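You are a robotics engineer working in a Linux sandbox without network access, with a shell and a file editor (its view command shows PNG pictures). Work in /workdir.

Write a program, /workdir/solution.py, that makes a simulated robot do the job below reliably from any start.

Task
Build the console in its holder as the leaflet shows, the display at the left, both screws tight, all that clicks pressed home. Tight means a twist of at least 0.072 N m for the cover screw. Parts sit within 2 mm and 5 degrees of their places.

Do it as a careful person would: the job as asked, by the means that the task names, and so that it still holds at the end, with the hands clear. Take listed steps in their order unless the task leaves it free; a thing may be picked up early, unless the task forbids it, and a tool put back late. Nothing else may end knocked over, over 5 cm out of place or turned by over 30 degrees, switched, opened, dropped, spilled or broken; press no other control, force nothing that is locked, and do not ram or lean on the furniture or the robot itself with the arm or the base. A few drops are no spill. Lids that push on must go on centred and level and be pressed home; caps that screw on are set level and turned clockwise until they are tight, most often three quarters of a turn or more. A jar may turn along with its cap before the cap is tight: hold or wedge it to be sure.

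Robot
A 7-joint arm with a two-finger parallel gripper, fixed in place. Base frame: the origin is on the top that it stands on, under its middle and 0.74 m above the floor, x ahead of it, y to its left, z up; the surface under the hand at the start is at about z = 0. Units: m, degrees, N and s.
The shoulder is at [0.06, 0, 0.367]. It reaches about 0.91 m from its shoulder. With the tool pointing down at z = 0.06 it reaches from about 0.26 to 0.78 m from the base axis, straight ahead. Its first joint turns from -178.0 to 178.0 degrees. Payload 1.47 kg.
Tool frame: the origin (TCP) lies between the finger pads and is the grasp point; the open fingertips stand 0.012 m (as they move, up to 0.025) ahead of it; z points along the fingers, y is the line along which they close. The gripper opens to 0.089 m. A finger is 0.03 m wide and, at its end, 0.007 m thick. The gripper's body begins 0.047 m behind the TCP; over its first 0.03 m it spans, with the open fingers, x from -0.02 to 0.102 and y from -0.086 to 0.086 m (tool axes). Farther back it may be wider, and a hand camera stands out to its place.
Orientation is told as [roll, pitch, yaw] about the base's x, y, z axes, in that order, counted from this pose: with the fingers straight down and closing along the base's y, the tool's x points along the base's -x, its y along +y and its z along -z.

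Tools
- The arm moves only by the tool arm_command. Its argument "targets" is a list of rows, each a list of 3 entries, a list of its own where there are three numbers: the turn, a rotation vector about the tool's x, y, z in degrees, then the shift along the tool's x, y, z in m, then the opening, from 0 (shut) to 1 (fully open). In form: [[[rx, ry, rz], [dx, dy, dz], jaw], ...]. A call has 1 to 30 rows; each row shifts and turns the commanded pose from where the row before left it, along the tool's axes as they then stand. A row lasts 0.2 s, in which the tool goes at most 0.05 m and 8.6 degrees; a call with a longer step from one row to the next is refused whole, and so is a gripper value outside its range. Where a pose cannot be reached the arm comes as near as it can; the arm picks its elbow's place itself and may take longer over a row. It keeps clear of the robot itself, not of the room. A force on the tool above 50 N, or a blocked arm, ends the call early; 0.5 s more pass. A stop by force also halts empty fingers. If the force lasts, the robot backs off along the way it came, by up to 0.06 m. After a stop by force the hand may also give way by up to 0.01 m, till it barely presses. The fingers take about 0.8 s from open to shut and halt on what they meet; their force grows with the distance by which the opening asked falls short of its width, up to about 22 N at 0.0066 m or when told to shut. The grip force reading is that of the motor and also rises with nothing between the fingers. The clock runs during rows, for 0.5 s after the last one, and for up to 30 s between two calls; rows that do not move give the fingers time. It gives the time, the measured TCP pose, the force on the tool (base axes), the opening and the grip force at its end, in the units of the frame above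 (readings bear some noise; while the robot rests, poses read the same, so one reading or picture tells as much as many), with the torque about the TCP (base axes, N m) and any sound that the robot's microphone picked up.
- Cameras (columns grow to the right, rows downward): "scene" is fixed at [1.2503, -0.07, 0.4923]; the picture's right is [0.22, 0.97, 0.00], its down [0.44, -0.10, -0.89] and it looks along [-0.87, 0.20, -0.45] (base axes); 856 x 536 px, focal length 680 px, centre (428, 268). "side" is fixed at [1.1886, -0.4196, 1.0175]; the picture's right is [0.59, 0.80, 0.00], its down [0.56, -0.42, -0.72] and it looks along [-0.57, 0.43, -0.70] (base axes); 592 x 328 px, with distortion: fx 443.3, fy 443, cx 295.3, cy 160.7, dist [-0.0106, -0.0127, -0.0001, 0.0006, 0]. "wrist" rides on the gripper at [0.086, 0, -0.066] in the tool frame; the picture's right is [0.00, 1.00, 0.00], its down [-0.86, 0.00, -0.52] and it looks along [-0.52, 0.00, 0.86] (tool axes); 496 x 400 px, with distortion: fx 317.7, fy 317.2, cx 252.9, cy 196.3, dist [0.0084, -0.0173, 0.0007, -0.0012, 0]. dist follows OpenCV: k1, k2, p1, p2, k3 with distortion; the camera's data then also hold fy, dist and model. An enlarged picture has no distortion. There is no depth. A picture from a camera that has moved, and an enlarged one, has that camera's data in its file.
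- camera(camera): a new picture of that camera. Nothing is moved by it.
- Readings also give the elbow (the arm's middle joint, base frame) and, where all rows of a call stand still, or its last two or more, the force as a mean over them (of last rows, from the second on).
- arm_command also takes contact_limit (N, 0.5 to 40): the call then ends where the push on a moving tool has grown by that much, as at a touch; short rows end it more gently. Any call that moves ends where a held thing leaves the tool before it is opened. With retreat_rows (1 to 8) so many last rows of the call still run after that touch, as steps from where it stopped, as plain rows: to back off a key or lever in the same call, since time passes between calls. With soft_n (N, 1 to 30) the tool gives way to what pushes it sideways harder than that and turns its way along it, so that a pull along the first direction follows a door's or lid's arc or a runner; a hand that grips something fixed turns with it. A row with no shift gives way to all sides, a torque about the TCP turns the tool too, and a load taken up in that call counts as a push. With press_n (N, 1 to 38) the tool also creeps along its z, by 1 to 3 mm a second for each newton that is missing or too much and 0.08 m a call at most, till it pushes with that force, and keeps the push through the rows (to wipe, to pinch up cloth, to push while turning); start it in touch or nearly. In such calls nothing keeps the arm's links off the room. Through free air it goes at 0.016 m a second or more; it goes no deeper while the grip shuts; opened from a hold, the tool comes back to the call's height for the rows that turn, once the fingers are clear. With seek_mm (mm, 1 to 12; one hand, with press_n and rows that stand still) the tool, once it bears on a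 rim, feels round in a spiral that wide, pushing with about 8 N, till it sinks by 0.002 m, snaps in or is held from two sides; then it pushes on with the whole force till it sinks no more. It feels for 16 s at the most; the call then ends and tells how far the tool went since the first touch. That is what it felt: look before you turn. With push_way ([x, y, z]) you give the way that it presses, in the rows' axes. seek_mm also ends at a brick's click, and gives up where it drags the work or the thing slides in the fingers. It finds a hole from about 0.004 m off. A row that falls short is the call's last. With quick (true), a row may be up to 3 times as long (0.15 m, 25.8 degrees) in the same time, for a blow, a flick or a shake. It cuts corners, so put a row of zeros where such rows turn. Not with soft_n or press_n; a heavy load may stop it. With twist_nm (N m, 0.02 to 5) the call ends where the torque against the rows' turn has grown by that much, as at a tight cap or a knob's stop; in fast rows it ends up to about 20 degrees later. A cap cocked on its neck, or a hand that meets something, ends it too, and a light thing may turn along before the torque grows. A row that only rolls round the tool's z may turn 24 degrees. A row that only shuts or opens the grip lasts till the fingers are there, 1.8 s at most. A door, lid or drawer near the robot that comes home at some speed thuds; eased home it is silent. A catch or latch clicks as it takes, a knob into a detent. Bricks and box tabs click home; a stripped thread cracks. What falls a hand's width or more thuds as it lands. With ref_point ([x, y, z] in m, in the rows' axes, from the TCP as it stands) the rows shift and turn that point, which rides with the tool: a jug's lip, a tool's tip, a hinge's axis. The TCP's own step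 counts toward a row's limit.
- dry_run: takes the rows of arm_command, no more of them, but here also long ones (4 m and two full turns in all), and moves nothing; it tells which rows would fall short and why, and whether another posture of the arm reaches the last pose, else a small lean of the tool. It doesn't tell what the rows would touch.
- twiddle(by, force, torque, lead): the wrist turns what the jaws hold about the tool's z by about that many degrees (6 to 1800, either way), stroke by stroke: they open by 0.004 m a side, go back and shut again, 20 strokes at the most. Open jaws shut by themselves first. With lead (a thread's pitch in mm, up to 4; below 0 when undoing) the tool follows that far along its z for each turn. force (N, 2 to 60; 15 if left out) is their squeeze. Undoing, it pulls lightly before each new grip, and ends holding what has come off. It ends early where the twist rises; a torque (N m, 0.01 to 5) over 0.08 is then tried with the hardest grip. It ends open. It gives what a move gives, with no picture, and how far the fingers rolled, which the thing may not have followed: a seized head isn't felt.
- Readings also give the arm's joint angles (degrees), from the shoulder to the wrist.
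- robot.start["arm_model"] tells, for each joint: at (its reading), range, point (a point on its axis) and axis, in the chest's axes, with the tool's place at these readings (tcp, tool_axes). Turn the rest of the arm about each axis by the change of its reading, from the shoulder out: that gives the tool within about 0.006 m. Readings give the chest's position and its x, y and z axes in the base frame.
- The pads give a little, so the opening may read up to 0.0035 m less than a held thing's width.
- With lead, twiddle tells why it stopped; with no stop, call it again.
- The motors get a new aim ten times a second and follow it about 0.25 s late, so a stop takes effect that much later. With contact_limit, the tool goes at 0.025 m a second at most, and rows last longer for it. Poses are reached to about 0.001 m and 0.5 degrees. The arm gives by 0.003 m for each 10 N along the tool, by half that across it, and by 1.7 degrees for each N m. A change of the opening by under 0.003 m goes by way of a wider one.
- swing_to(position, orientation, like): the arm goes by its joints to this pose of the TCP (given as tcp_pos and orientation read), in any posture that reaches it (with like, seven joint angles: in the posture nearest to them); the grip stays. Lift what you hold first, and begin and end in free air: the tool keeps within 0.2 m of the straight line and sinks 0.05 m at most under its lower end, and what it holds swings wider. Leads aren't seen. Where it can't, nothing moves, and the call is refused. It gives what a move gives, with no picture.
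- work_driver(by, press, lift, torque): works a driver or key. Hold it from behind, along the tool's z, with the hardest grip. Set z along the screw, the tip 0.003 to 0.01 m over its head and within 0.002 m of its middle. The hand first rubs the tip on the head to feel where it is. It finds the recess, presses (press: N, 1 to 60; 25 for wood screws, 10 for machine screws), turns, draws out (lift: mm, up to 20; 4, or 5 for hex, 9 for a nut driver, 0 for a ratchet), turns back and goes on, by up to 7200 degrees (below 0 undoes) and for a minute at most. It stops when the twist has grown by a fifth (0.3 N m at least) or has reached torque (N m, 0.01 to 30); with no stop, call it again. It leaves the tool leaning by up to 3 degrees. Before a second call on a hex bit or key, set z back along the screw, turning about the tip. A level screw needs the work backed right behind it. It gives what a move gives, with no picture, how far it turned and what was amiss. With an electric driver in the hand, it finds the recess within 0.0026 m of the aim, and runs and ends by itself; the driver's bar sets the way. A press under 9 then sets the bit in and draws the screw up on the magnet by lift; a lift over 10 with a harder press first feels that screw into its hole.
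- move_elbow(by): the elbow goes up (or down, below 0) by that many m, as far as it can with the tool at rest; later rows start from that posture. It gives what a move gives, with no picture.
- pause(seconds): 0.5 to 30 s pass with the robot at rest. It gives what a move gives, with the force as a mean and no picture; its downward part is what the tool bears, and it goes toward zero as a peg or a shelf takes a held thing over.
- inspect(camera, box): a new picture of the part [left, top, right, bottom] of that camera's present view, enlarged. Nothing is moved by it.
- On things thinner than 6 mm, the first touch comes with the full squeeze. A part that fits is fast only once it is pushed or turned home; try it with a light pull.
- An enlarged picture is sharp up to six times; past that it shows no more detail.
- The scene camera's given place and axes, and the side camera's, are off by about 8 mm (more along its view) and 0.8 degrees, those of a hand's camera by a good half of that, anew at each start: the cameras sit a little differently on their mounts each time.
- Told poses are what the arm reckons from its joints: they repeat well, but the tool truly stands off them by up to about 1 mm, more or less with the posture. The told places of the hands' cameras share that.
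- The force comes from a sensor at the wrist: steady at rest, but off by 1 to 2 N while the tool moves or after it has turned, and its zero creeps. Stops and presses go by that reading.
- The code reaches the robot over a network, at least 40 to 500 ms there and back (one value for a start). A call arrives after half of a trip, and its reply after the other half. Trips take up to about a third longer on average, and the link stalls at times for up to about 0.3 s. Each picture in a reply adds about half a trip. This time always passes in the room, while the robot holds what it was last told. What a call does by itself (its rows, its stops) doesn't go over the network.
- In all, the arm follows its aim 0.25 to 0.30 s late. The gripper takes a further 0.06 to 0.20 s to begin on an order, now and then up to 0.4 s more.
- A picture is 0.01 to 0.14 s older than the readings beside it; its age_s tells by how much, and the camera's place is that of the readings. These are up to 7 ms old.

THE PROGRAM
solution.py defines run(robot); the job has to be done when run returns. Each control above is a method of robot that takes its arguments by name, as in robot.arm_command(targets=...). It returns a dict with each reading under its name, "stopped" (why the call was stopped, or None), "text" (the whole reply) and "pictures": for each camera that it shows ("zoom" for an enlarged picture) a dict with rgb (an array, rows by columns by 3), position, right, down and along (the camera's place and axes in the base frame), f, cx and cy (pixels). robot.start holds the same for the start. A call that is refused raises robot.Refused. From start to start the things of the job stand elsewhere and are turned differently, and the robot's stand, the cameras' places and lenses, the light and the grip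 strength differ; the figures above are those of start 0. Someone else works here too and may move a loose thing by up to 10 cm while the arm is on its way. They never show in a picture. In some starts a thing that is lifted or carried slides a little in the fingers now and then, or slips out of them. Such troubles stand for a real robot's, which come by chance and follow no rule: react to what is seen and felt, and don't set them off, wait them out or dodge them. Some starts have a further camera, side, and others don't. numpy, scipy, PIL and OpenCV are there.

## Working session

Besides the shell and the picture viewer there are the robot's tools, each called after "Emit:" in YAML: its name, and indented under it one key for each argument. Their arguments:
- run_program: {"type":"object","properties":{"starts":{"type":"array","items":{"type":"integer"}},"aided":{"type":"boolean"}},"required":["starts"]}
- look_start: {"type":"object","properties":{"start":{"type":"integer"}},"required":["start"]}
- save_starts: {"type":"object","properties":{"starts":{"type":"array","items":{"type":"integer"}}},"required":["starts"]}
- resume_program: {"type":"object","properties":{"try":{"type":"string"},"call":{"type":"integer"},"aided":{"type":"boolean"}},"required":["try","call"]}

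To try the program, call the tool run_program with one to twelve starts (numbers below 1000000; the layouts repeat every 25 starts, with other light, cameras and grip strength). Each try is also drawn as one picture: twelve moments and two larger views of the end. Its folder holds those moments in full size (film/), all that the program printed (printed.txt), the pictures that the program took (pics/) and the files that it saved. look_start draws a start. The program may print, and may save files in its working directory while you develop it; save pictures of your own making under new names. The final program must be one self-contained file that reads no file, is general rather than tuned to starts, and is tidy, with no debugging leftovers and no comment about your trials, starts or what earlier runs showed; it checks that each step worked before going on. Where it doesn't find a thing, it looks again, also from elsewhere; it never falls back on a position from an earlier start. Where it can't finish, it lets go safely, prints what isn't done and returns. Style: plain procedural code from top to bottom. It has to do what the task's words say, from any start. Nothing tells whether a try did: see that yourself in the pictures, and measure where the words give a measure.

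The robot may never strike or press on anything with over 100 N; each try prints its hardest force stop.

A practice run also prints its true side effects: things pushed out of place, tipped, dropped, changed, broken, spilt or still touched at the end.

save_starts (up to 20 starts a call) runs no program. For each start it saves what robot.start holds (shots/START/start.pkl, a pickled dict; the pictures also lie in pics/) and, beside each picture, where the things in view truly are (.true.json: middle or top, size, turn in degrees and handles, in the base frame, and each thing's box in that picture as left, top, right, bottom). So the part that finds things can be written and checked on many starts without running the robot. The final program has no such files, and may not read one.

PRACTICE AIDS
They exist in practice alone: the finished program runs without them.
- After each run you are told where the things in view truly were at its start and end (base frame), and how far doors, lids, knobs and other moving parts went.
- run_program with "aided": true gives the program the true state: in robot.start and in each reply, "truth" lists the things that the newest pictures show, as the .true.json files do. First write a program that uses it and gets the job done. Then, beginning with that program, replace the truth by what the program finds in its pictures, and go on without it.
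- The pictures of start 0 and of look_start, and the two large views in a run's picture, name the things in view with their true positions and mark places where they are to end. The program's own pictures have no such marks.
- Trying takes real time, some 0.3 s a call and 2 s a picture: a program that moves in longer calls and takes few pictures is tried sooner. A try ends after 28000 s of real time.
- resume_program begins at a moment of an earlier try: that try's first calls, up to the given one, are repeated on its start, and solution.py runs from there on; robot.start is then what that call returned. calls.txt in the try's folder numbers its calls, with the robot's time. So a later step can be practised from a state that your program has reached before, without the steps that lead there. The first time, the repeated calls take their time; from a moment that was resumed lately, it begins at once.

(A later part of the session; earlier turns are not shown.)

Emit:
run_program:
  starts: [110,114,115,124,101,102,103,118]

```text
start 110: the program ran to its end; ended at 1123 s after 828 calls; force stops 0; side effects: none; picture: runs/041_start110/film.png
truly, at the start (base frame, m): console shell middle [0.748, -0.188, 0.013], turned -13.0 degrees; display board middle [0.571, 0.066, 0.008], turned 1.0 degrees; key board middle [0.691, -0.029, 0.017], turned -174.0 degrees; console cover middle [0.21, -0.209, 0.013], turned 177.0 degrees; green button middle [0.143, -0.084, 0.011], turned -94.0 degrees; yellow button middle [0.272, 0.021, 0.011], turned -33.0 degrees; red button middle [0.46, -0.234, 0.011], turned 107.0 degrees; cover screw middle [0.233, -0.13, 0.009], turned -9.0 degrees; beeper middle [0.752, -0.079, 0.008], turned 143.0 degrees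; display window middle [0.847, -0.051, 0.005], turned -134.0 degrees; speed knob middle [0.466, -0.296, 0.008], turned -63.0 degrees; safety tag middle [0.446, -0.007, 0.012], turned -94.0 degrees; cross screwdriver middle [0.132, -0.3, 0.015], turned -11.0 degrees; console leaflet middle [0.446, -0.462, 0.133], turned -179.0 degrees
truly, at the end (base frame, m): console shell middle [0.429, -0.1, 0.021], turned 180.0 degrees; display board middle [0.497, -0.1, 0.023], turned -180.0 degrees; key board middle [0.393, -0.099, 0.032], turned 180.0 degrees; console cover middle [0.429, -0.1, 0.029], turned 180.0 degrees; green button middle [0.429, -0.099, 0.033], turned -50.0 degrees; yellow button middle [0.408, -0.099, 0.033], turned -33.0 degrees; red button middle [0.387, -0.099, 0.033], turned 136.0 degrees; cover screw middle [0.305, -0.099, 0.032], turned 11.0 degrees; cover screw middle [0.553, -0.1, 0.032], turned -104.0 degrees; display window middle [0.497, -0.1, 0.039], turned 180.0 degrees; speed knob middle [0.361, -0.099, 0.046], turned -33.0 degrees; safety tag middle [0.328, -0.099, 0.049], turned 0.0 degrees; cross screwdriver middle [0.131, -0.299, 0.015], turned -11.0 degrees; console leaflet middle [0.446, -0.462, 0.133], turned -179.0 degrees
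The console is built.
calls 828 time 1123 cpu 60 odd 4

start 114: the program ran to its end; ended at 1224 s after 817 calls; force stops 0; side effects: none; picture: runs/041_start114/film.png
truly, at the start (base frame, m): console shell middle [0.663, -0.181, 0.013], turned -6.0 degrees; display board middle [0.695, 0.019, 0.008], turned 106.0 degrees; key board middle [0.771, -0.092, 0.017], turned 166.0 degrees; console cover middle [0.303, -0.183, 0.013], turned 176.0 degrees; green button middle [0.325, 0.048, 0.011], turned 45.0 degrees; yellow button middle [0.485, 0.075, 0.011], turned -74.0 degrees; red button middle [0.416, 0.049, 0.011], turned -28.0 degrees; cover screw middle [0.229, -0.023, 0.009], turned -134.0 degrees; beeper middle [0.579, 0.029, 0.008], turned 76.0 degrees; display window middle [0.807, 0.099, 0.005], turned 102.0 degrees; speed knob middle [0.413, 0.104, 0.008], turned -81.0 degrees; safety tag middle [0.305, 0.003, 0.012], turned -161.0 degrees
truly, at the end (base frame, m): console shell middle [0.48, -0.05, 0.021], turned 180.0 degrees; display board middle [0.547, -0.05, 0.023], turned 180.0 degrees; key board middle [0.443, -0.049, 0.032], turned 180.0 degrees; console cover middle [0.479, -0.05, 0.029], turned 180.0 degrees; green button middle [0.479, -0.05, 0.033], turned 29.0 degrees; yellow button middle [0.458, -0.049, 0.033], turned -89.0 degrees; red button middle [0.437, -0.049, 0.033], turned -43.0 degrees; cover screw middle [0.604, -0.05, 0.032], turned 160.0 degrees; cover screw middle [0.356, -0.049, 0.032], turned -132.0 degrees; beeper middle [0.377, -0.05, 0.019], turned 46.0 degrees; display window middle [0.547, -0.05, 0.039], turned 180.0 degrees; speed knob middle [0.411, -0.049, 0.046], turned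 -96.0 degrees; safety tag middle [0.378, -0.05, 0.049], turned 179.0 degrees; cross screwdriver middle [0.283, -0.258, 0.015], turned -2.0 degrees; console leaflet middle [0.471, -0.414, 0.133], turned 178.0 degrees
The console is built.
calls 817 time 1224 cpu 56 odd 2

start 115: the program ran to its end; ended at 1218 s after 798 calls; force stops 0; side effects: none; picture: runs/041_start115/film.png
truly, at the start (base frame, m): console shell middle [0.659, -0.23, 0.013], turned -177.0 degrees; display board middle [0.522, 0.088, 0.008], turned -68.0 degrees; key board middle [0.705, -0.129, 0.017], turned -178.0 degrees; console cover middle [0.28, -0.218, 0.013], turned 179.0 degrees; green button middle [0.253, -0.153, 0.011], turned 97.0 degrees; yellow button middle [0.349, -0.283, 0.011], turned -7.0 degrees; red button middle [0.504, -0.017, 0.011], turned -24.0 degrees; beeper middle [0.644, -0.3, 0.008], turned -107.0 degrees; display window middle [0.798, -0.331, 0.005], turned -82.0 degrees; speed knob middle [0.593, -0.157, 0.008], turned -96.0 degrees; safety tag middle [0.463, -0.008, 0.012], turned -171.0 degrees
truly, at the end (base frame, m): console shell middle [0.48, -0.101, 0.021], turned 180.0 degrees; display board middle [0.548, -0.101, 0.023], turned -180.0 degrees; key board middle [0.444, -0.101, 0.032], turned 180.0 degrees; console cover middle [0.48, -0.101, 0.029], turned 180.0 degrees; green button middle [0.48, -0.101, 0.033], turned 142.0 degrees; yellow button middle [0.459, -0.101, 0.033], turned -7.0 degrees; red button middle [0.438, -0.101, 0.033], turned -24.0 degrees; cover screw middle [0.356, -0.101, 0.032], turned -171.0 degrees; cover screw middle [0.604, -0.101, 0.032], turned -103.0 degrees; beeper middle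 [0.377, -0.101, 0.019], turned -77.0 degrees; display window middle [0.548, -0.101, 0.039], turned 0.0 degrees; speed knob middle [0.412, -0.101, 0.046], turned -82.0 degrees; safety tag middle [0.379, -0.101, 0.049], turned -179.0 degrees; cross screwdriver middle [0.214, -0.286, 0.015], turned 1.0 degrees; console leaflet middle [0.499, -0.457, 0.133], turned 179.0 degrees
The console is built.
calls 798 time 1218 cpu 55 odd 1

start 124: the program ran to its end; ended at 1189 s after 836 calls; force stops 0; side effects: none; picture: runs/041_start124/film.png
truly, at the start (base frame, m): console shell middle [0.382, 0.284, 0.013], turned -43.0 degrees; display board middle [0.303, 0.049, 0.008], turned 132.0 degrees; key board middle [0.209, -0.075, 0.017], turned -50.0 degrees; console cover middle [0.695, -0.172, 0.013], turned -50.0 degrees; green button middle [0.461, -0.242, 0.011], turned 2.0 degrees; yellow button middle [0.632, -0.217, 0.011], turned 40.0 degrees; red button middle [0.673, -0.298, 0.011], turned 84.0 degrees; cover screw middle [0.607, -0.406, 0.009], turned -99.0 degrees; cover screw middle [0.754, -0.352, 0.017], turned -45.0 degrees; beeper middle [0.229, 0.146, 0.008], turned -87.0 degrees; display window middle [0.305, 0.195, 0.005], turned -45.0 degrees; speed knob middle [0.526, -0.306, 0.008], turned 45.0 degrees; safety tag middle [0.613, -0.267, 0.012], turned 171.0 degrees; console leaflet middle [0.773, 0.069, 0.133], turned -50.0 degrees
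truly, at the end (base frame, m): console shell middle [0.473, -0.12, 0.021], turned -45.0 degrees; display board middle [0.425, -0.072, 0.023], turned -45.0 degrees; key board middle [0.498, -0.145, 0.032], turned -45.0 degrees; console cover middle [0.473, -0.12, 0.029], turned -45.0 degrees; green button middle [0.473, -0.12, 0.033], turned -13.0 degrees; yellow button middle [0.487, -0.135, 0.033], turned 40.0 degrees; red button middle [0.502, -0.149, 0.033], turned 70.0 degrees; cover screw middle [0.561, -0.208, 0.032], turned -79.0 degrees; display window middle [0.425, -0.072, 0.039], turned -45.0 degrees; speed knob middle [0.521, -0.168, 0.046], turned 31.0 degrees; safety tag middle [0.544, -0.192, 0.049], turned 135.0 degrees; cross screwdriver middle [0.788, -0.159, 0.015], turned 135.0 degrees; console leaflet middle [0.773, 0.069, 0.133], turned -50.0 degrees
The console is built.
calls 836 time 1189 cpu 65 odd 1

start 101: the program ran to its end; ended at 1294 s after 879 calls; force stops 0; side effects: none; picture: runs/041_start101/film.png
truly, at the start (base frame, m): console shell middle [0.112, 0.298, 0.013], turned 101.0 degrees; display board middle [0.44, 0.335, 0.008], turned -134.0 degrees; key board middle [0.301, 0.166, 0.017], turned 58.0 degrees; console cover middle [0.128, 0.622, 0.013], turned 86.0 degrees; green button middle [0.412, 0.478, 0.011], turned 49.0 degrees; yellow button middle [0.252, 0.694, 0.011], turned -171.0 degrees; red button middle [0.221, 0.706, 0.011], turned -10.0 degrees; cover screw middle [0.295, 0.735, 0.009], turned -163.0 degrees; cover screw middle [0.247, 0.64, 0.009], turned -27.0 degrees; beeper middle [0.443, 0.08, 0.008], turned -166.0 degrees; display window middle [0.236, 0.058,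 0.005], turned 85.0 degrees; speed knob middle [0.345, 0.483, 0.008], turned -134.0 degrees; safety tag middle [0.199, 0.556, 0.012], turned -104.0 degrees; console leaflet middle [-0.119, 0.527, 0.133], turned 90.0 degrees; cross screwdriver middle [0.041, 0.641, 0.015], turned -94.0 degrees
truly, at the end (base frame, m): console shell middle [0.25, 0.419, 0.021], turned 90.0 degrees; display board middle [0.25, 0.352, 0.023], turned 90.0 degrees; key board middle [0.249, 0.455, 0.032], turned 90.0 degrees; console cover middle [0.25, 0.419, 0.029], turned 90.0 degrees; green button middle [0.249, 0.419, 0.033], turned 79.0 degrees; yellow button middle [0.249, 0.44, 0.033], turned -155.0 degrees; red button middle [0.249, 0.461, 0.033], turned 5.0 degrees; cover screw middle [0.25, 0.543, 0.032], turned -166.0 degrees; display window middle [0.25, 0.351, 0.039], turned 90.0 degrees; speed knob middle [0.249, 0.487, 0.046], turned -104.0 degrees; safety tag middle [0.25, 0.52, 0.049], turned -90.0 degrees; cross screwdriver middle [0.041, 0.642, 0.015], turned -94.0 degrees; console leaflet middle [-0.119, 0.527, 0.133], turned 90.0 degrees
The console is built.
calls 879 time 1294 cpu 66 odd 2

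start 102: the program ran to its end; ended at 766 s after 619 calls; force stops 0; side effects: none; picture: runs/041_start102/film.png
truly, at the start (base frame, m): console shell middle [0.198, 0.435, 0.013], turned 4.0 degrees; display board middle [0.352, 0.054, 0.008], turned -173.0 degrees; key board middle [0.243, 0.342, 0.017], turned -170.0 degrees; console cover middle [0.633, 0.373, 0.013], turned -1.0 degrees; green button middle [0.429, 0.33, 0.011], turned -152.0 degrees; yellow button middle [0.639, 0.278, 0.011], turned 26.0 degrees; red button middle [0.717, 0.218, 0.011], turned -97.0 degrees; cover screw middle [0.748, 0.285, 0.017], turned 0.0 degrees; cover screw middle [0.653, 0.216, 0.009], turned -17.0 degrees; beeper middle [0.313, 0.171, 0.008], turned 121.0 degrees; display window middle [-0.006, 0.281, 0.005], turned 55.0 degrees; speed knob middle [0.521, 0.131, 0.008], turned -89.0 degrees; safety tag middle [0.712, 0.17, 0.012], turned -43.0 degrees; console leaflet middle [0.398, 0.592, 0.133], turned 0.0 degrees
truly, at the end (base frame, m): console shell middle [0.421, 0.25, 0.021], turned 0.0 degrees; display board middle [0.353, 0.25, 0.023], turned 0.0 degrees; key board middle [0.457, 0.25, 0.032], turned 0.0 degrees; console cover middle [0.421, 0.25, 0.03], turned 0.0 degrees; green button middle [0.421, 0.25, 0.033], turned 164.0 degrees; yellow button middle [0.442, 0.25, 0.033], turned -5.0 degrees; red button middle [0.463, 0.25, 0.033], turned -112.0 degrees; cover screw middle [0.748, 0.285, 0.017], turned 0.0 degrees; cover screw middle [0.297, 0.25, 0.037], turned -31.0 degrees; display window middle [-0.006, 0.281, 0.005], turned 55.0 degrees; speed knob middle [0.521, 0.131, 0.008], turned -89.0 degrees;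 safety tag middle [0.712, 0.17, 0.012], turned -43.0 degrees
Stopped because the hand has no room to move the toppled left screw. Not done: left screw, right screw, tightening the screws, window, knob, safety tag.
calls 619 time 766 cpu 133 odd 0

start 103: the program ran to its end; ended at 1313 s after 813 calls; force stops 0; side effects: none; picture: runs/041_start103/film.png
truly, at the start (base frame, m): console shell middle [0.435, 0.062, 0.013], turned -177.0 degrees; display board middle [0.254, -0.014, 0.008], turned 176.0 degrees; key board middle [0.348, -0.24, 0.017], turned 177.0 degrees; console cover middle [0.722, -0.197, 0.013], turned -45.0 degrees; green button middle [0.471, -0.256, 0.011], turned -110.0 degrees; yellow button middle [0.587, -0.045, 0.011], turned -164.0 degrees; red button middle [0.39, -0.155, 0.011], turned 33.0 degrees; cover screw middle [0.591, -0.292, 0.009], turned 1.0 degrees; cover screw middle [0.629, -0.319, 0.009], turned 44.0 degrees; beeper middle [0.323, 0.187, 0.008], turned -77.0 degrees; display window middle [0.258, 0.234, 0.005], turned -126.0 degrees; speed knob middle [0.666, -0.027, 0.008], turned -2.0 degrees; safety tag middle [0.539, -0.313, 0.012], turned -91.0 degrees; console leaflet middle [0.752, 0.105, 0.133], turned -42.0 degrees
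truly, at the end (base frame, m): console shell middle [0.474, -0.12, 0.021], turned -45.0 degrees; display board middle [0.426, -0.073, 0.023], turned -45.0 degrees; key board middle [0.499, -0.146, 0.032], turned -45.0 degrees; console cover middle [0.474, -0.12, 0.029], turned -45.0 degrees; green button middle [0.474, -0.121, 0.033], turned -125.0 degrees; yellow button middle [0.489, -0.135, 0.033], turned 151.0 degrees; red button middle [0.504, -0.15, 0.033], turned 18.0 degrees; cover screw middle [0.562, -0.208, 0.032], turned 17.0 degrees; beeper middle [0.547, -0.193, 0.019], turned -151.0 degrees; display window middle [0.426, -0.072, 0.039], turned 135.0 degrees; speed knob middle [0.522, -0.169, 0.046], turned -47.0 degrees; safety tag middle [0.546, -0.191, 0.049], turned -45.0 degrees; cross screwdriver middle [0.803, -0.159, 0.015], turned 136.0 degrees; console leaflet middle [0.752, 0.105, 0.133], turned -42.0 degrees
The console is built.
calls 813 time 1313 cpu 63 odd 2

start 118: the program ran to its end; ended at 1105 s after 827 calls; force stops 0; side effects: none; picture: runs/041_start118/film.png
truly, at the start (base frame, m): console shell middle [0.765, -0.23, 0.013], turned -179.0 degrees; display board middle [0.533, 0.108, 0.008], turned 180.0 degrees; key board middle [0.753, -0.072, 0.017], turned -156.0 degrees; console cover middle [0.288, -0.221, 0.013], turned -177.0 degrees; green button middle [0.449, -0.026, 0.011], turned -104.0 degrees; yellow button middle [0.215, -0.093, 0.011], turned 134.0 degrees; red button middle [0.272, -0.142, 0.011], turned -133.0 degrees; cover screw middle [0.292, -0.049, 0.009], turned -131.0 degrees; beeper middle [0.523, -0.28, 0.008], turned 154.0 degrees; display window middle [0.858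, -0.019, 0.005], turned -126.0 degrees; speed knob middle [0.365, 0.015, 0.008], turned -55.0 degrees; safety tag middle [0.51, 0.043, 0.012], turned 57.0 degrees
truly, at the end (base frame, m): console shell middle [0.48, -0.1, 0.021], turned 180.0 degrees; display board middle [0.547, -0.1, 0.023], turned -179.0 degrees; key board middle [0.444, -0.1, 0.032], turned 180.0 degrees; console cover middle [0.48, -0.1, 0.029], turned 180.0 degrees; green button middle [0.48, -0.1, 0.033], turned -104.0 degrees; yellow button middle [0.459, -0.1, 0.033], turned 164.0 degrees; red button middle [0.438, -0.1, 0.033], turned -103.0 degrees; cover screw middle [0.356, -0.1, 0.032], turned -129.0 degrees; cover screw middle [0.604, -0.1, 0.032], turned -103.0 degrees; display window middle [0.548, -0.1, 0.039], turned 180.0 degrees; speed knob middle [0.412, -0.1, 0.046], turned -56.0 degrees; safety tag middle [0.379, -0.1, 0.049], turned 0.0 degrees; cross screwdriver middle [0.187, -0.297, 0.015], turned -1.0 degrees; console leaflet middle [0.494, -0.448, 0.133], turned -180.0 degrees
The console is built.
calls 827 time 1105 cpu 57 odd 1
```

```bash
cd /workdir; grep -n "fit_part left screw" runs/041_start102/trace.txt; awk '/fit_part left screw/{f=1} f' runs/041_start102/trace.txt | cut -c1-190 | head -90; for s in 110 114 115 124 101 103 118; do echo == $s; grep '!' runs/041_start$s/trace.txt | cut -c1-200; done
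```

```text
== 110
  45   25.2   !travel failed -45 [-11.6, 31.6, 0.3, 118.4, -0.4, 29.8, -10.8] <563.6 -100.0 84.4 y-0.1 t0.2>
 194  228.8           !REFUSED swing_to it found no way there; nothing moved
 419  503.8         !REFUSED swing_to it found no way there; nothing moved
 742 1016.0           !REFUSED swing_to it found no way there; nothing moved
== 114
 396  522.1         !REFUSED swing_to it found no way there; nothing moved
 676 1017.6         !REFUSED swing_to it found no way there; nothing moved
== 115
 360  488.6         !REFUSED swing_to it found no way there; nothing moved
== 124
 720 1020.7         !REFUSED swing_to it found no way there; nothing moved
== 101
 759 1149.0       !STOP arm_command stopped in row 1: the held thing left the tool; the commanded pose is now the measured one
 759 1149.0     !travel failed -756 [61.2, 14.7, 0.2, 143.7, -0.1, 21.4, -28.1] <251.5 351.5 100.5 y89.7 t0.2>
== 103
 367  534.1         !travel failed -366 [-7.8, 62.9, -2.5, 61.4, -9.1, 43.5, 40.6] <785.8 -142.2 102.7 y-43.4 t15.2>
 368  535.1         !STOP swing_to the held thing left the tool; the commanded pose is now the measured one
== 118
 399  467.8         !REFUSED swing_to it found no way there; nothing moved
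```

```bash
cd /workdir && grep -n "left screw" runs/041_start102/trace.txt | head -3; tail -n 75 runs/041_start102/trace.txt | cut -c1-190
```

```text
36:  54   51.8   spotted left screw <652.3 216.6 0.0 y-0.0 t0.0>
311: 329  457.6 fit_part  left screw
312: 329  457.6   fetch  left screw ((<-0.0 0.0 38.6 y180.0 t0.0> 9 0.871) (<0.0 -0.0 38.6 y-0.0 t0.0> 9 0.0362) (<-0.8 -1.3 40.5 y60.0 t15.0> 9 0.3) (<1.1 1.1 40.5 y45.0 t15.0> 9 0.3) (<-1.3 -2.3 41.0 y60.0 t24.0> 9 0.3))
 521  638.8         take  toppled left screw <219.0 -115.1 0.5 y73.4 t19.1> <-4.9 0.0 30.5 y180.0 t32.0> 9
 522  654.0           approach  toppled left screw <219.0 -115.1 0.5 y73.4 t19.1> <-4.9 0.0 30.5 y180.0 t32.0>
 522  654.0             travel  <206.8 -174.0 87.3 y-109.1 t14.1> <222.7 -111.0 31.0 y-109.1 t14.1> -> True
 525  657.1             close_fit toppled left screw <219.0 -115.1 0.5 y73.4 t19.1> ()[82] -> (<213.3 -102.4 -2.7 y161.5 t18.5> 0.382)
 525  657.1           approach -> None
 525  657.1         take -> False F[-0.1 -1.   2.9] w17.5
 525  657.1       relocate -> None
 525  657.1     stand_up -> None
 525  657.1     look_near  left screw
 525  657.1       travel  <350.7 -210.5 328.0 y-35.9 t4.1> -> True
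 539  663.9       panorama 83
 539  663.9       travel  <402.0 -109.0 328.0 y-17.7 t4.1> -> True
 551  671.5       panorama 84
 551  671.5       spotted toppled left screw <273.3 -112.0 -0.0 y90.8 t0.0>
 551  671.5       unknown: []
 551  671.5       refine toppled left screw [83, 84] 0.39 [-0.09, -0.47, 1.47, -0.0, 0.0, 0.43]
 551  671.5       fit_fallen  ( ) left screw <219.0 -115.1 0.5 y73.4 t19.1> -> (<209.7 -104.8 -7.5 y74.0 t23.9> 0)
 551  671.5       fit_fallen  ( ) toppled left screw <219.0 -115.1 0.5 y73.4 t19.1> -> (<208.8 -109.9 2.1 y175.0 t27.4> 0.385)
 551  671.5     look_near -> (toppled left screw <273.3 -112.0 -0.0 y90.8 t0.0>)
 551  671.5     stand_up  toppled left screw
 551  671.5       take  toppled left screw <273.3 -112.0 -0.0 y90.8 t0.0> <12.4 -0.0 28.0 y-0.0 t8.0> 9
 552  686.1         approach  toppled left screw <273.3 -112.0 -0.0 y90.8 t0.0> <12.4 -0.0 28.0 y-0.0 t8.0>
 552  686.1           travel  <273.8 -149.2 105.7 y90.8 t8.0> <273.2 -99.6 28.0 y90.8 t8.0> -> True
 556  692.6           close_fit toppled left screw <273.3 -112.0 -0.0 y90.8 t0.0> ()[85] -> (<261.0 -112.1 -0.2 y113.0 t0.0> 0.301)
 556  692.6         approach -> None
 556  692.6       take -> False F[-0.3 -0.1  1.9] w17.9
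 556  692.6     stand_up -> None
 556  692.6     look_near  left screw
 556  692.6       travel  <382.9 -169.5 322.0 y-27.7 t8.5> -> True
 570  701.8       panorama 86
 570  701.8       travel  <419.7 -59.9 322.0 y-9.5 t8.5> -> True
 582  709.5       panorama 87
 582  709.5       spotted toppled left screw <209.1 -113.0 0.0 y83.7 t0.0>
 582  709.5       unknown: []
 582  709.5       refine toppled left screw [86, 87] 0.49 [0.23, 0.89, -1.17, -0.0, -0.0, 0.14]
 582  709.5       fit_fallen  ( ) left screw <273.3 -112.0 -0.0 y90.8 t0.0> -> (<270.8 -104.6 -0.8 y96.7 t33.8> 0.26)
 582  709.5       fit_fallen  ( ) toppled left screw <273.3 -112.0 -0.0 y90.8 t0.0> -> (<282.2 -112.2 -7.6 y88.2 t5.1> 0)
 582  709.5     look_near -> (toppled left screw <209.1 -113.0 0.0 y83.7 t0.0>)
 582  709.5     stand_up  toppled left screw
 582  709.5       relocate  toppled left screw ((<12.4 -0.0 28.0 y-0.0 t8.0> 9 0))
 582  709.5         plan_move  toppled left screw  -> ((<209.1 -113.0 0.0 y83.7 t0.0> <-1.5 0.0 30.0 y180.0 t15.0> 9) <527.4 -49.1 0.0 y114.8 t0.0>)
 582  709.5         take  toppled left screw <209.1 -113.0 0.0 y83.7 t0.0> <-1.5 0.0 30.0 y180.0 t15.0> 9
 583  725.5           approach  toppled left screw <209.1 -113.0 0.0 y83.7 t0.0> <-1.5 0.0 30.0 y180.0 t15.0>
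 583  725.5             travel  <201.6 -180.5 84.6 y-96.3 t15.0> <209.0 -114.5 30.0 y-96.3 t15.0> -> True
 586  728.6             close_fit toppled left screw <209.1 -113.0 0.0 y83.7 t0.0> ()[88] -> (<204.3 -106.4 -0.0 y177.7 t0.0> 0.398)
 586  728.6           approach -> None
 586  728.6         take -> False F[-0.4 -1.   2.3] w17.5
 586  728.6       relocate -> None
 586  728.6     stand_up -> None
 586  728.6     look_near  left screw
 586  728.6       travel  <345.2 -216.1 329.3 y-37.2 t3.2> -> True
 600  735.8       panorama 89
 600  735.8       travel  <398.5 -116.0 329.3 y-18.9 t3.2> -> True
 612  743.3       panorama 90
 612  743.3       spotted toppled left screw <163.5 -112.3 0.0 y91.6 t0.0>
 612  743.3       unknown: []
 612  743.3       refine toppled left screw [89, 90] 0.49 [-0.03, -0.33, 0.22, 0.0, 0.0, -0.05]
 612  743.3       fit_fallen  ( ) left screw <209.1 -113.0 0.0 y83.7 t0.0> -> (<219.4 -122.1 -0.1 y80.3 t48.2> 0.425)
 612  743.3       fit_fallen  ( ) toppled left screw <209.1 -113.0 0.0 y83.7 t0.0> -> (<218.9 -115.3 1.3 y89.2 t8.6> 0.467)
 612  743.3     look_near -> (toppled left screw <163.5 -112.3 0.0 y91.6 t0.0>)
 612  743.3     stand_up  toppled left screw
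 612  743.3       relocate  toppled left screw ((<12.4 -0.0 28.0 y-0.0 t8.0> 9 0))
 612  743.3         plan_move  toppled left screw  -> ((<163.5 -112.3 0.0 y91.6 t0.0> <-0.0 -4.3 30.7 y-90.0 t24.0> 17.5) <527.4 -49.1 0.0 y132.9 t0.0>)
 612  743.3         take  toppled left screw <163.5 -112.3 0.0 y91.6 t0.0> <-0.0 -4.3 30.7 y-90.0 t24.0> 17.5
 613  758.3           approach  toppled left screw <163.5 -112.3 0.0 y91.6 t0.0> <-0.0 -4.3 30.7 y-90.0 t24.0>
 613  758.3             travel  <241.9 -110.2 74.3 y1.6 t24.0> <167.8 -112.2 30.7 y1.6 t24.0> -> True
 616  761.1             close_fit toppled left screw <163.5 -112.3 0.0 y91.6 t0.0> ()[91] -> (<161.9 -113.4 -1.0 y93.1 t0.0> 0.721)
 618  763.6             close_fit toppled left screw <161.9 -113.4 -1.0 y93.1 t0.0> ( )[91, 92] -> (<153.9 -114.4 -5.3 y89.9 t0.0> 0.629)
 618  763.6           approach -> None
 618  763.6         take -> False F[ 0.  -0.4  0.3] w25.8
 618  763.6       relocate -> None
 618  763.6     stand_up -> None
 618  763.6     stand_up  toppled left screw
 618  763.6       relocate  toppled left screw ((<12.4 -0.0 28.0 y-0.0 t8.0> 9 0))
 618  763.6         plan_move  toppled left screw  -> None
```

```bash
cd /workdir && sed -n 311,365p runs/041_start102/trace.txt | cut -c1-190; cat dev/v3.py | head -30
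```

```text
 329  457.6 fit_part  left screw
 329  457.6   fetch  left screw ((<-0.0 0.0 38.6 y180.0 t0.0> 9 0.871) (<0.0 -0.0 38.6 y-0.0 t0.0> 9 0.0362) (<-0.8 -1.3 40.5 y60.0 t15.0> 9 0.3) (<1.1 1.1 40.5 y45.0 t15.0> 9 0.3) (<-1.3 -2
 329  457.6     take  left screw <652.3 216.6 0.0 y15.0 t0.0> <0.0 -0.0 38.6 y-0.0 t0.0> 9
 330  462.4       approach  left screw <652.3 216.6 0.0 y15.0 t0.0> <0.0 -0.0 38.6 y-0.0 t0.0>
 330  462.4         travel  <594.3 201.1 108.6 y15.0 t0.0> <652.3 216.6 38.6 y15.0 t0.0> -> True
 333  466.4         close_fit left screw <652.3 216.6 0.0 y15.0 t0.0> ()[60] -> (<652.7 216.5 -0.7 y15.0 t0.0> 0.87)
 335  468.7         close_fit left screw <652.7 216.5 -0.7 y15.0 t0.0> ( )[60, 61] -> (<652.6 216.3 -1.4 y15.0 t0.0> 0.777)
 335  468.7       approach -> <652.6 216.3 -1.4 y15.0 t0.0>
 339  474.7       refine left screw [62] 0.73 [-0.07, 0.27, -0.0, -0.04, 0.0, -0.0]
 339  474.7     take -> True F[0.2 0.  0.1] w8.7
 339  474.7   fetch -> None
 339  474.7   put_in  left screw
 339  474.7     travel  <296.2 249.8 87.8 y0.2 t0.1> -> True
 342  481.0     offer  left screw (0 0)
 343  481.0       check_grip  
 343  481.0         refine left screw [63] 0.80 [-0.03, 0.18, -0.08, -0.67, 0.15, 0.01]
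 343  481.0       check_grip -> None [  0.3   0.1  39.8 179.2  -0.    0.2]
 343  481.0       refine cover [63] 0.98 [-0.06, -0.04, -0.0, -0.0, 0.0, -0.03]
 344  482.7       push  <296.1 249.1 60.9 y0.2 t0.8> 4 -> (66.3 False) F[-1.9 -0.3  0.7] w8.7
 347  487.5     offer -> (0.411 False)
 347  487.5     release  <296.6 249.5 26.5 y0.2 t0.1> 5 -> None F[-0.5  0.2  0. ] w13.7
 349  490.6     looks_seated  left screw 0.45
 352  492.6       refine left screw [64, 65] 0.53 [-0.27, 0.1, -0.08, 0.0, 0.0, -0.0]
 352  492.6       refine left screw [64, 65] 0.57 [-0.13, 0.14, 0.18, 0.0, -0.0, -0.0]
 352  492.6       refine left screw [64, 65] 0.58 [-0.05, 0.04, -0.17, 0.0, -0.0, 0.0]
 352  492.6       refine left screw [64, 65] 0.51 [-0.41, 0.29, -0.87, -0.0, 0.0, 0.0]
 352  492.6       refine left screw [64, 65] 0.80 [-1.78, 1.35, -1.77, 1.99, 3.22, 0.0]
 352  492.6     looks_seated -> False
 352  492.6   put_in -> False
 352  492.6   fell_into_seat  left screw
 353  494.8     travel  <296.5 249.6 109.1 y0.2 t0.1> -> True
 355  497.5     looks_seated  left screw 0.65
 358  499.6       refine left screw [66, 67] 0.58 [-0.33, 0.15, -0.25, -0.0, -0.0, -0.0]
 358  499.6       refine left screw [66, 67] 0.60 [-0.09, 0.05, 0.24, 0.0, 0.0, 0.0]
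 358  499.6       refine left screw [66, 67] 0.55 [0.03, -0.0, -0.01, 0.0, -0.0, 0.0]
 358  499.6       refine left screw [66, 67] 0.60 [-0.31, 0.39, -0.74, -0.0, 0.0, -0.0]
 358  499.6       refine left screw [66, 67] 0.87 [-1.1, 0.49, -2.4, 0.42, 2.28, -0.0]
 358  499.6     looks_seated -> False
 358  499.6   fell_into_seat -> False
 358  499.6   fetch  left screw ((<-0.0 0.0 38.6 y180.0 t0.0> 9 0.87) (<0.0 -0.0 38.6 y-0.0 t0.0> 9 0.0363) (<-0.8 -1.3 40.5 y60.0 t15.0> 9 0.3) (<1.1 1.1 40.5 y45.0 t15.0> 9 0.3) (<-1.3 -2.
 358  499.6     look_near  left screw
 358  499.6       travel  <321.0 277.8 308.9 y46.8 t19.6> -> True
 371  506.5       panorama 68
 371  506.5       travel  <394.8 182.3 308.9 y28.6 t19.6> -> True
 383  514.2       panorama 69
 383  514.2       unknown: ['left screw']
 383  514.2       fit_fallen  ( ) left screw <295.2 250.4 26.5 y0.2 t2.2> -> (<297.8 250.8 26.3 y-0.4 t6.1> 0)
 383  514.2       fit_fallen  ( ) toppled left screw <295.2 250.4 26.5 y0.2 t2.2> -> (<291.8 250.2 31.8 y2.4 t25.5> 0.691)
 383  514.2     look_near -> (None None)
 383  514.2     travel  <465.4 281.9 477.8 y34.8 t33.0> -> True
 395  530.5     panorama 70
 395  530.5     unknown: ['left screw']
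 395  530.5     travel  <240.6 442.9 484.7 y67.8 t24.0> -> True
 407  540.5     panorama 71
 407  540.5     unknown: ['left screw']
"""v3.py COLS SCALE FIT RUN:i,j RUN:k"""
import sys; AA=sys.argv[1:]; sys.argv=['x']
exec(open('/workdir/dev/v2.py').read())
V=[dict(v,run=a.split(':')[0]) for a in AA[3:] for v in logof(a.split(':')[0],'^('+a.split(':')[1].replace(',','|')+'):')]; sc=float(AA[1])
ims=[overlay(v,[(shape_of(n),T) for n,T in v['fits']] if AA[2]=='1' else [],max(1,int(sc)),.7) for v in V]
ims=[cv2.resize(i,ims[0].shape[1::-1],interpolation=cv2.INTER_AREA) for i in ims]
save(ims,int(AA[0]),min(sc,1),labels=[f"{v['run']} {v['i']}:{v['tag']}" for v in V])
```

```bash
cd /workdir && python dev/v3.py 4 1 0 041_start102:64,65,66,67 && cp view/m1.jpg view/m2.jpg && python dev/v3.py 4 1 1 041_start102:64,65,66,67 && python -c "
import cv2,numpy as np
a=cv2.imread('view/m2.jpg');b=cv2.imread('view/m1.jpg');cv2.imwrite('view/m3.jpg',np.vstack([a,b]))"; grep -n "def screw_shape" -A10 src/c_parts.py; for s in 110 114 115 124 101 103 118; do grep -A6 "looks_seated .*screw" runs/041_start$s/trace.txt | grep refine | awk '{printf "%s ", $8} NR%5==0{print $9,$10,$11,$12,$13}'; done
```

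```text
53:def screw_shape():
54-    items = post(0, 0, 0.5, 13.3, 2.5, 12) + circle(0, 0, 0.5, 2.5, 20) + post(0, 0, 13.3, 16.5, 4.5, 3)
55-    return items + sum((circle(0, 0, z, r) for r, z in ((4.5, 13.3), (4.5, 16.5), (3.64, 17.5), (2.86, 17.5))), [])
56-
57-
58-def window_shape():
59-    return block(0, 0, 3.2, 9.9, 71.4, 33.6) + rectangle(0, 0, 0, 64.4, 26.6)
60-
61-
62-def leaflet_shape():
63-    """The leaflet's edges and ruling; its frame lies in the middle of its foot."""
0.59 0.90 0.76 0.54 0.83 [0.04, 0.22, 0.03, 0.69, -0.29,
0.68 0.97 0.77 0.60 0.91 [0.25, -0.01, -0.07, -0.04, -0.68,
0.66 0.88 0.57 0.53 0.84 [-0.06, -0.12, 0.01, -0.44, 0.11,
0.94 0.59 0.62 0.49 0.91 [0.25, -0.02, -0.04, -0.06, -0.76,
0.41 0.69 0.71 0.32 0.59 [0.38, 0.77, -0.96, 2.33, 0.44,
0.54 0.70 0.43 0.34 0.62 [0.21, -0.54, 0.09, -1.58, -0.82,
0.50 0.76 0.73 0.54 0.70 [-0.84, 0.52, -0.06, 1.89, 2.65,
0.69 0.91 0.70 0.72 0.86 [0.02, 0.13, 0.01, 0.41, -0.05,
0.80 0.95 0.77 0.57 0.89 [-0.7, -0.18, -0.04, -0.59, 2.22,
0.80 0.74 0.76 0.69 0.63 [-0.51, 0.0, 0.23, 0.19, 1.68,
0.56 0.72 0.60 0.50 0.86 [-0.27, 0.35, -0.16, 0.74, 0.69,
0.52 0.94 0.71 0.47 0.90 [-0.17, 0.13, -0.03, 0.44, 0.54,
0.88 0.69 0.47 0.34 0.83 [0.01, 0.07, 0.03, 0.23, -0.16,
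0.53 0.72 0.92 0.62 0.83 [0.83, -0.49, 0.02, -1.63, -2.7,
```

View /workdir/view/m3.jpg

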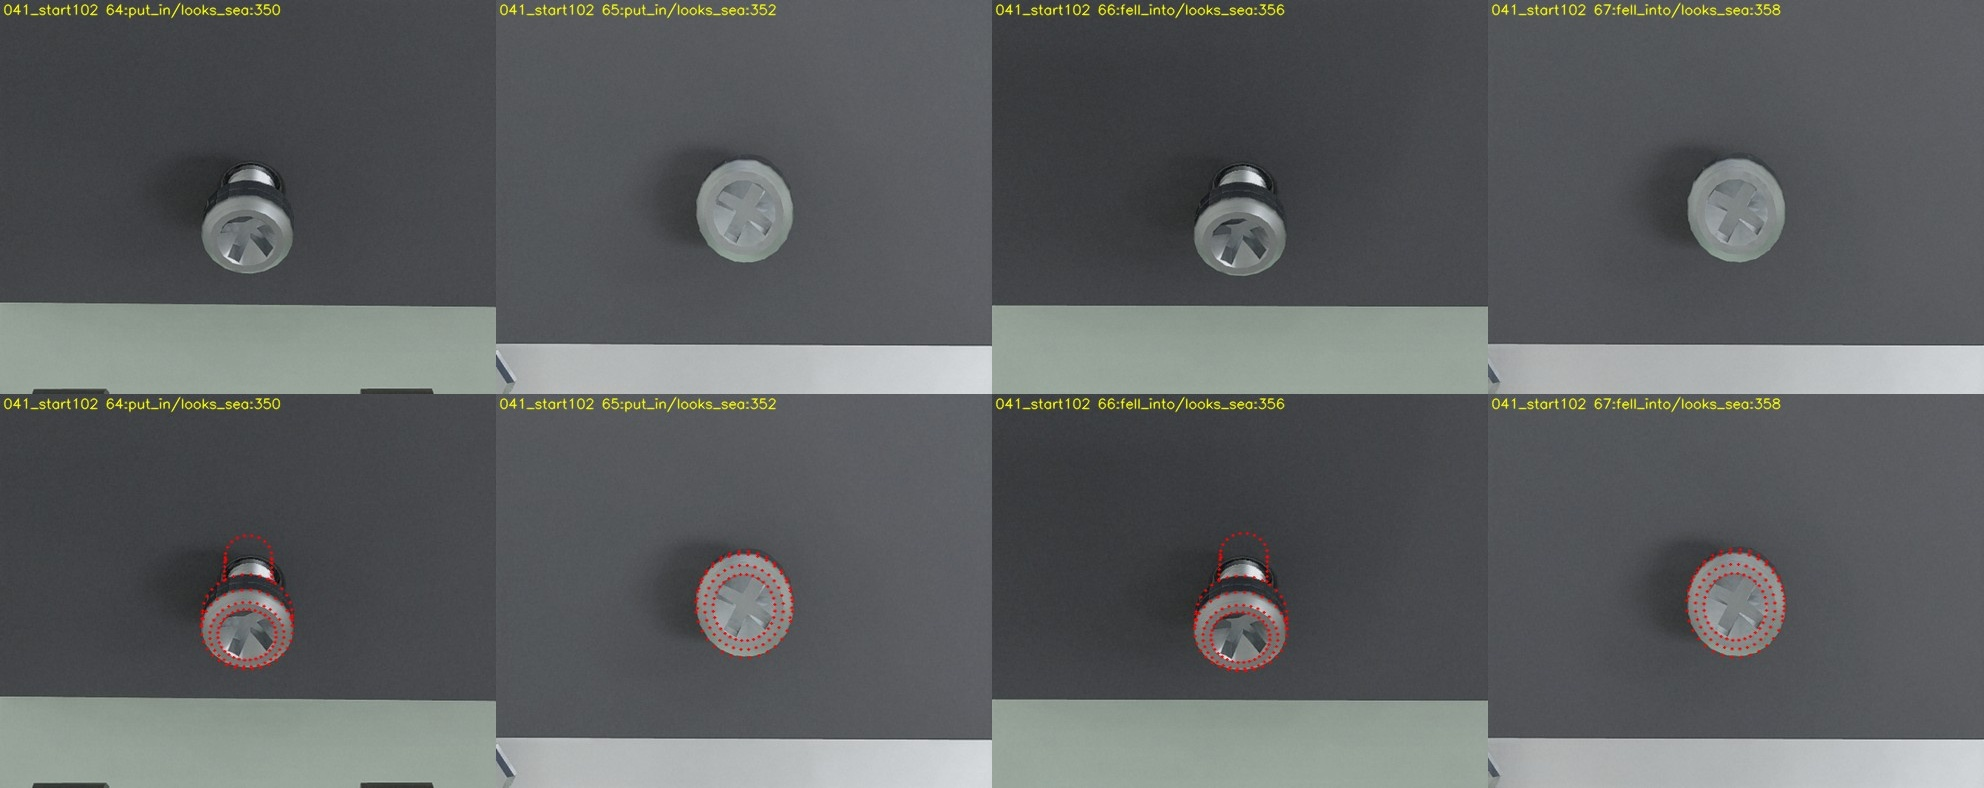

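```bash
cd /workdir && grep -n "^def refine" -A62 src/d_fit.py; cat dev/v2.py | head -40; sed -n 90,130p dev/h1.py
```

```text
137:def refine(shape, pose, views, spread, frame=None, reach=0.8, others=(), expected=None):
138-    """Draws a shape onto the nearest edges of the views.
139-
140-    spread tells how far it may be from the expected pose along and about the frame's axes.
141-    Returns the pose and the share of its outline that lies on edges.
142-    """
143-    frame = pose if frame is None else frame
144-    stiffness = 1 / np.maximum(np.array(spread, float), 1e-4) ** 2
145-    expected = pose if expected is None else expected
146-    share, seen, slack = 0.0, [], 0.32 if any(shape is rough for rough in ROUGH_SHAPES) else 0.14
147-    for index, narrowing in enumerate((1, 1, 0.7, 0.5, 0.35, 0.25, 0.2, 0.2)):
148-        if index in (0, 3):
149-            seen = outlines(shape, pose, views, others)
150-            if not seen:
151-                return pose, 0.0
152-        matrix = np.diag(stiffness)
153-        pull = -stiffness * to_six(inverse(frame) @ pose @ inverse(expected) @ frame)
154-        hits = []
155-        for view, points, ways in seen:
156-            normals, gaps, weights, met = edge_gaps(view, pose, points, ways, reach * narrowing, slack)
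157-            rates = gap_rates(view, pose, points, normals, frame)
158-            matrix += rates.T @ (rates * weights[:, None])
159-            pull += rates.T @ (gaps * weights)
160-            hits.append(met)
161-        pose = frame @ from_six(np.linalg.solve(matrix, pull)) @ inverse(frame) @ pose
162-        share = np.concatenate(hits).mean()
163-    return from_six(to_six(pose)), share
164-
165-
166-def edge_maps(view, shrink):
167-    """How clear an edge is (0 to 255) at each pixel of the shrunk picture, for each of twelve directions."""
168-    if ("maps", shrink) not in view:
169-        tone = np.log(view["light"] + 40)
170-        tone = cv2.resize(tone, None, fx=1 / shrink, fy=1 / shrink, interpolation=cv2.INTER_AREA)
171-        tone = cv2.GaussianBlur(tone, (0, 0), 0.6)
172-        tone -= 0.8 * cv2.GaussianBlur(tone, (0, 0), 3.0)
173-        du, dv = cv2.Sobel(tone, -1, 1, 0, scale=0.125), cv2.Sobel(tone, -1, 0, 1, scale=0.125)
174-        uu, uv, vv = (du * du).sum(2), (du * dv).sum(2), (dv * dv).sum(2)
175-        floor = 0.02 ** 2 + 0.5 * cv2.GaussianBlur(uu + vv, (0, 0), 2.0)
176-        maps = []
177-        for angle in np.arange(12) * np.pi / 12:
178-            cos, sin = float(np.cos(angle)), float(np.sin(angle))
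179-            power = uu * cos * cos + 2 * uv * cos * sin + vv * sin * sin
180-            clear = cv2.GaussianBlur(power / (power + floor) * (power / (uu + vv + 1e-9)) ** 4, (0, 0), 0.7)
181-            maps.append(np.pad(255 * clear + 0.5, 1).astype(np.uint8))
182-        view["maps", shrink] = np.array(maps)
183-    return view["maps", shrink]
184-
185-
186-def edge_merits(view, pose, points, ways, shifts, shrink):
187-    """For each of the shifts, the summed clearness of the edges that the shifted points lie on."""
188-    maps, normals = edge_maps(view, shrink), drawn(view, pose, points, ways)[1]
189-    index = np.round(np.arctan2(normals[:, 1:], normals[:, :1]) * 12 / np.pi).astype(np.int32) % 12
190-    local = apply(inverse(view["pose"]) @ pose, points).T.astype(np.float32)[:, :, None]
191-    moves = (shifts @ view["pose"][:3, :3]).T.astype(np.float32)
192-    nearness = 1 / (local[2] + moves[2])
193-    for axis, limit in ((1, maps.shape[1]), (0, maps.shape[2])):
194-        place = (local[axis] + moves[axis]) * nearness * float(view["f"][axis] / shrink)
195-        place += float((view["centre"][axis] + 0.5) / shrink + 1)
196-        index = index * limit + place.clip(0, limit - 1).astype(np.int32)
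197-    return maps.take(index).sum(0, np.uint16) / 255
198-
199-
import sys,pickle,glob,re,time
sys.path.insert(0,'/workdir/dev')
exec(open('/workdir/dev/vis.py').read())
for f in sorted(glob.glob('/workdir/src/*.py')): exec(open(f).read())
def logof(run,pat='.'):
    out=[]
    for i,l in enumerate(pickle.load(open(sorted(glob.glob(f'/workdir/runs/{run}')or glob.glob(f'/workdir/runs/{run}*'))[-1]+'/log.pkl','rb'))):
        if re.search(pat,f"{i}:{l['tag']}"):
            rgb=cv2.imdecode(l['png'],1); out.append(dict(l,i=i,rgb=rgb,light=rgb.astype(np.float32),hiders=[(finger_solids(l['width']),l['tool'])] if 'mount' in l else []))
    return out
def shape_of(n): return n if not isinstance(n,str) else PARTS[n]['shape'] if n in PARTS else HOLDER
if __name__=='__main__' and sys.argv[0].endswith('v2.py'):
    V=logof(sys.argv[1],sys.argv[2]); a=sys.argv[3:]+[None]*3; cols=int(a[0] or 4); sc=float(a[1] or 1)
    ims=[overlay(v,[] if a[2] else [(shape_of(n),T) for n,T in v['fits']],max(1,int(sc)),.7) for v in V]
    if any('mount' in v for v in V): ims=[i if 'mount' in v else cv2.resize(i[:,96:760],(496*max(1,int(sc)),400*max(1,int(sc))),interpolation=cv2.INTER_AREA) for i,v in zip(ims,V)]
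    save(ims,cols,min(sc,1),labels=[f"{v['i']}:{v['tag']}" for v in V]); print(len(V))
            NOW[0]=r.get('time',NOW[0])
            if r.get('stopped') and 'contact_limit' not in a: say('!STOP',k,r['stopped'][:160])
            for l in r['text'].splitlines():
                if l.startswith('heard'): say('!'+l[:100] if 'snap' not in l else l[:60])
            return r
        return f
_run=run
def run(robot):
    t=time.process_time()
    try: _run(Spy(robot))
    except Exception: traceback.print_exc()
    print('calls',CALLS[0],'time %.0f cpu %.0f'%(NOW[0],time.process_time()-t),'odd',sum('!' in l for l in TRACE))
    pickle.dump(LOG,open('log.pkl','wb')); pickle.dump(RIGS,open('rigs.pkl','wb')); open('trace.txt','w').write('\n'.join(TRACE)+'\n')
```

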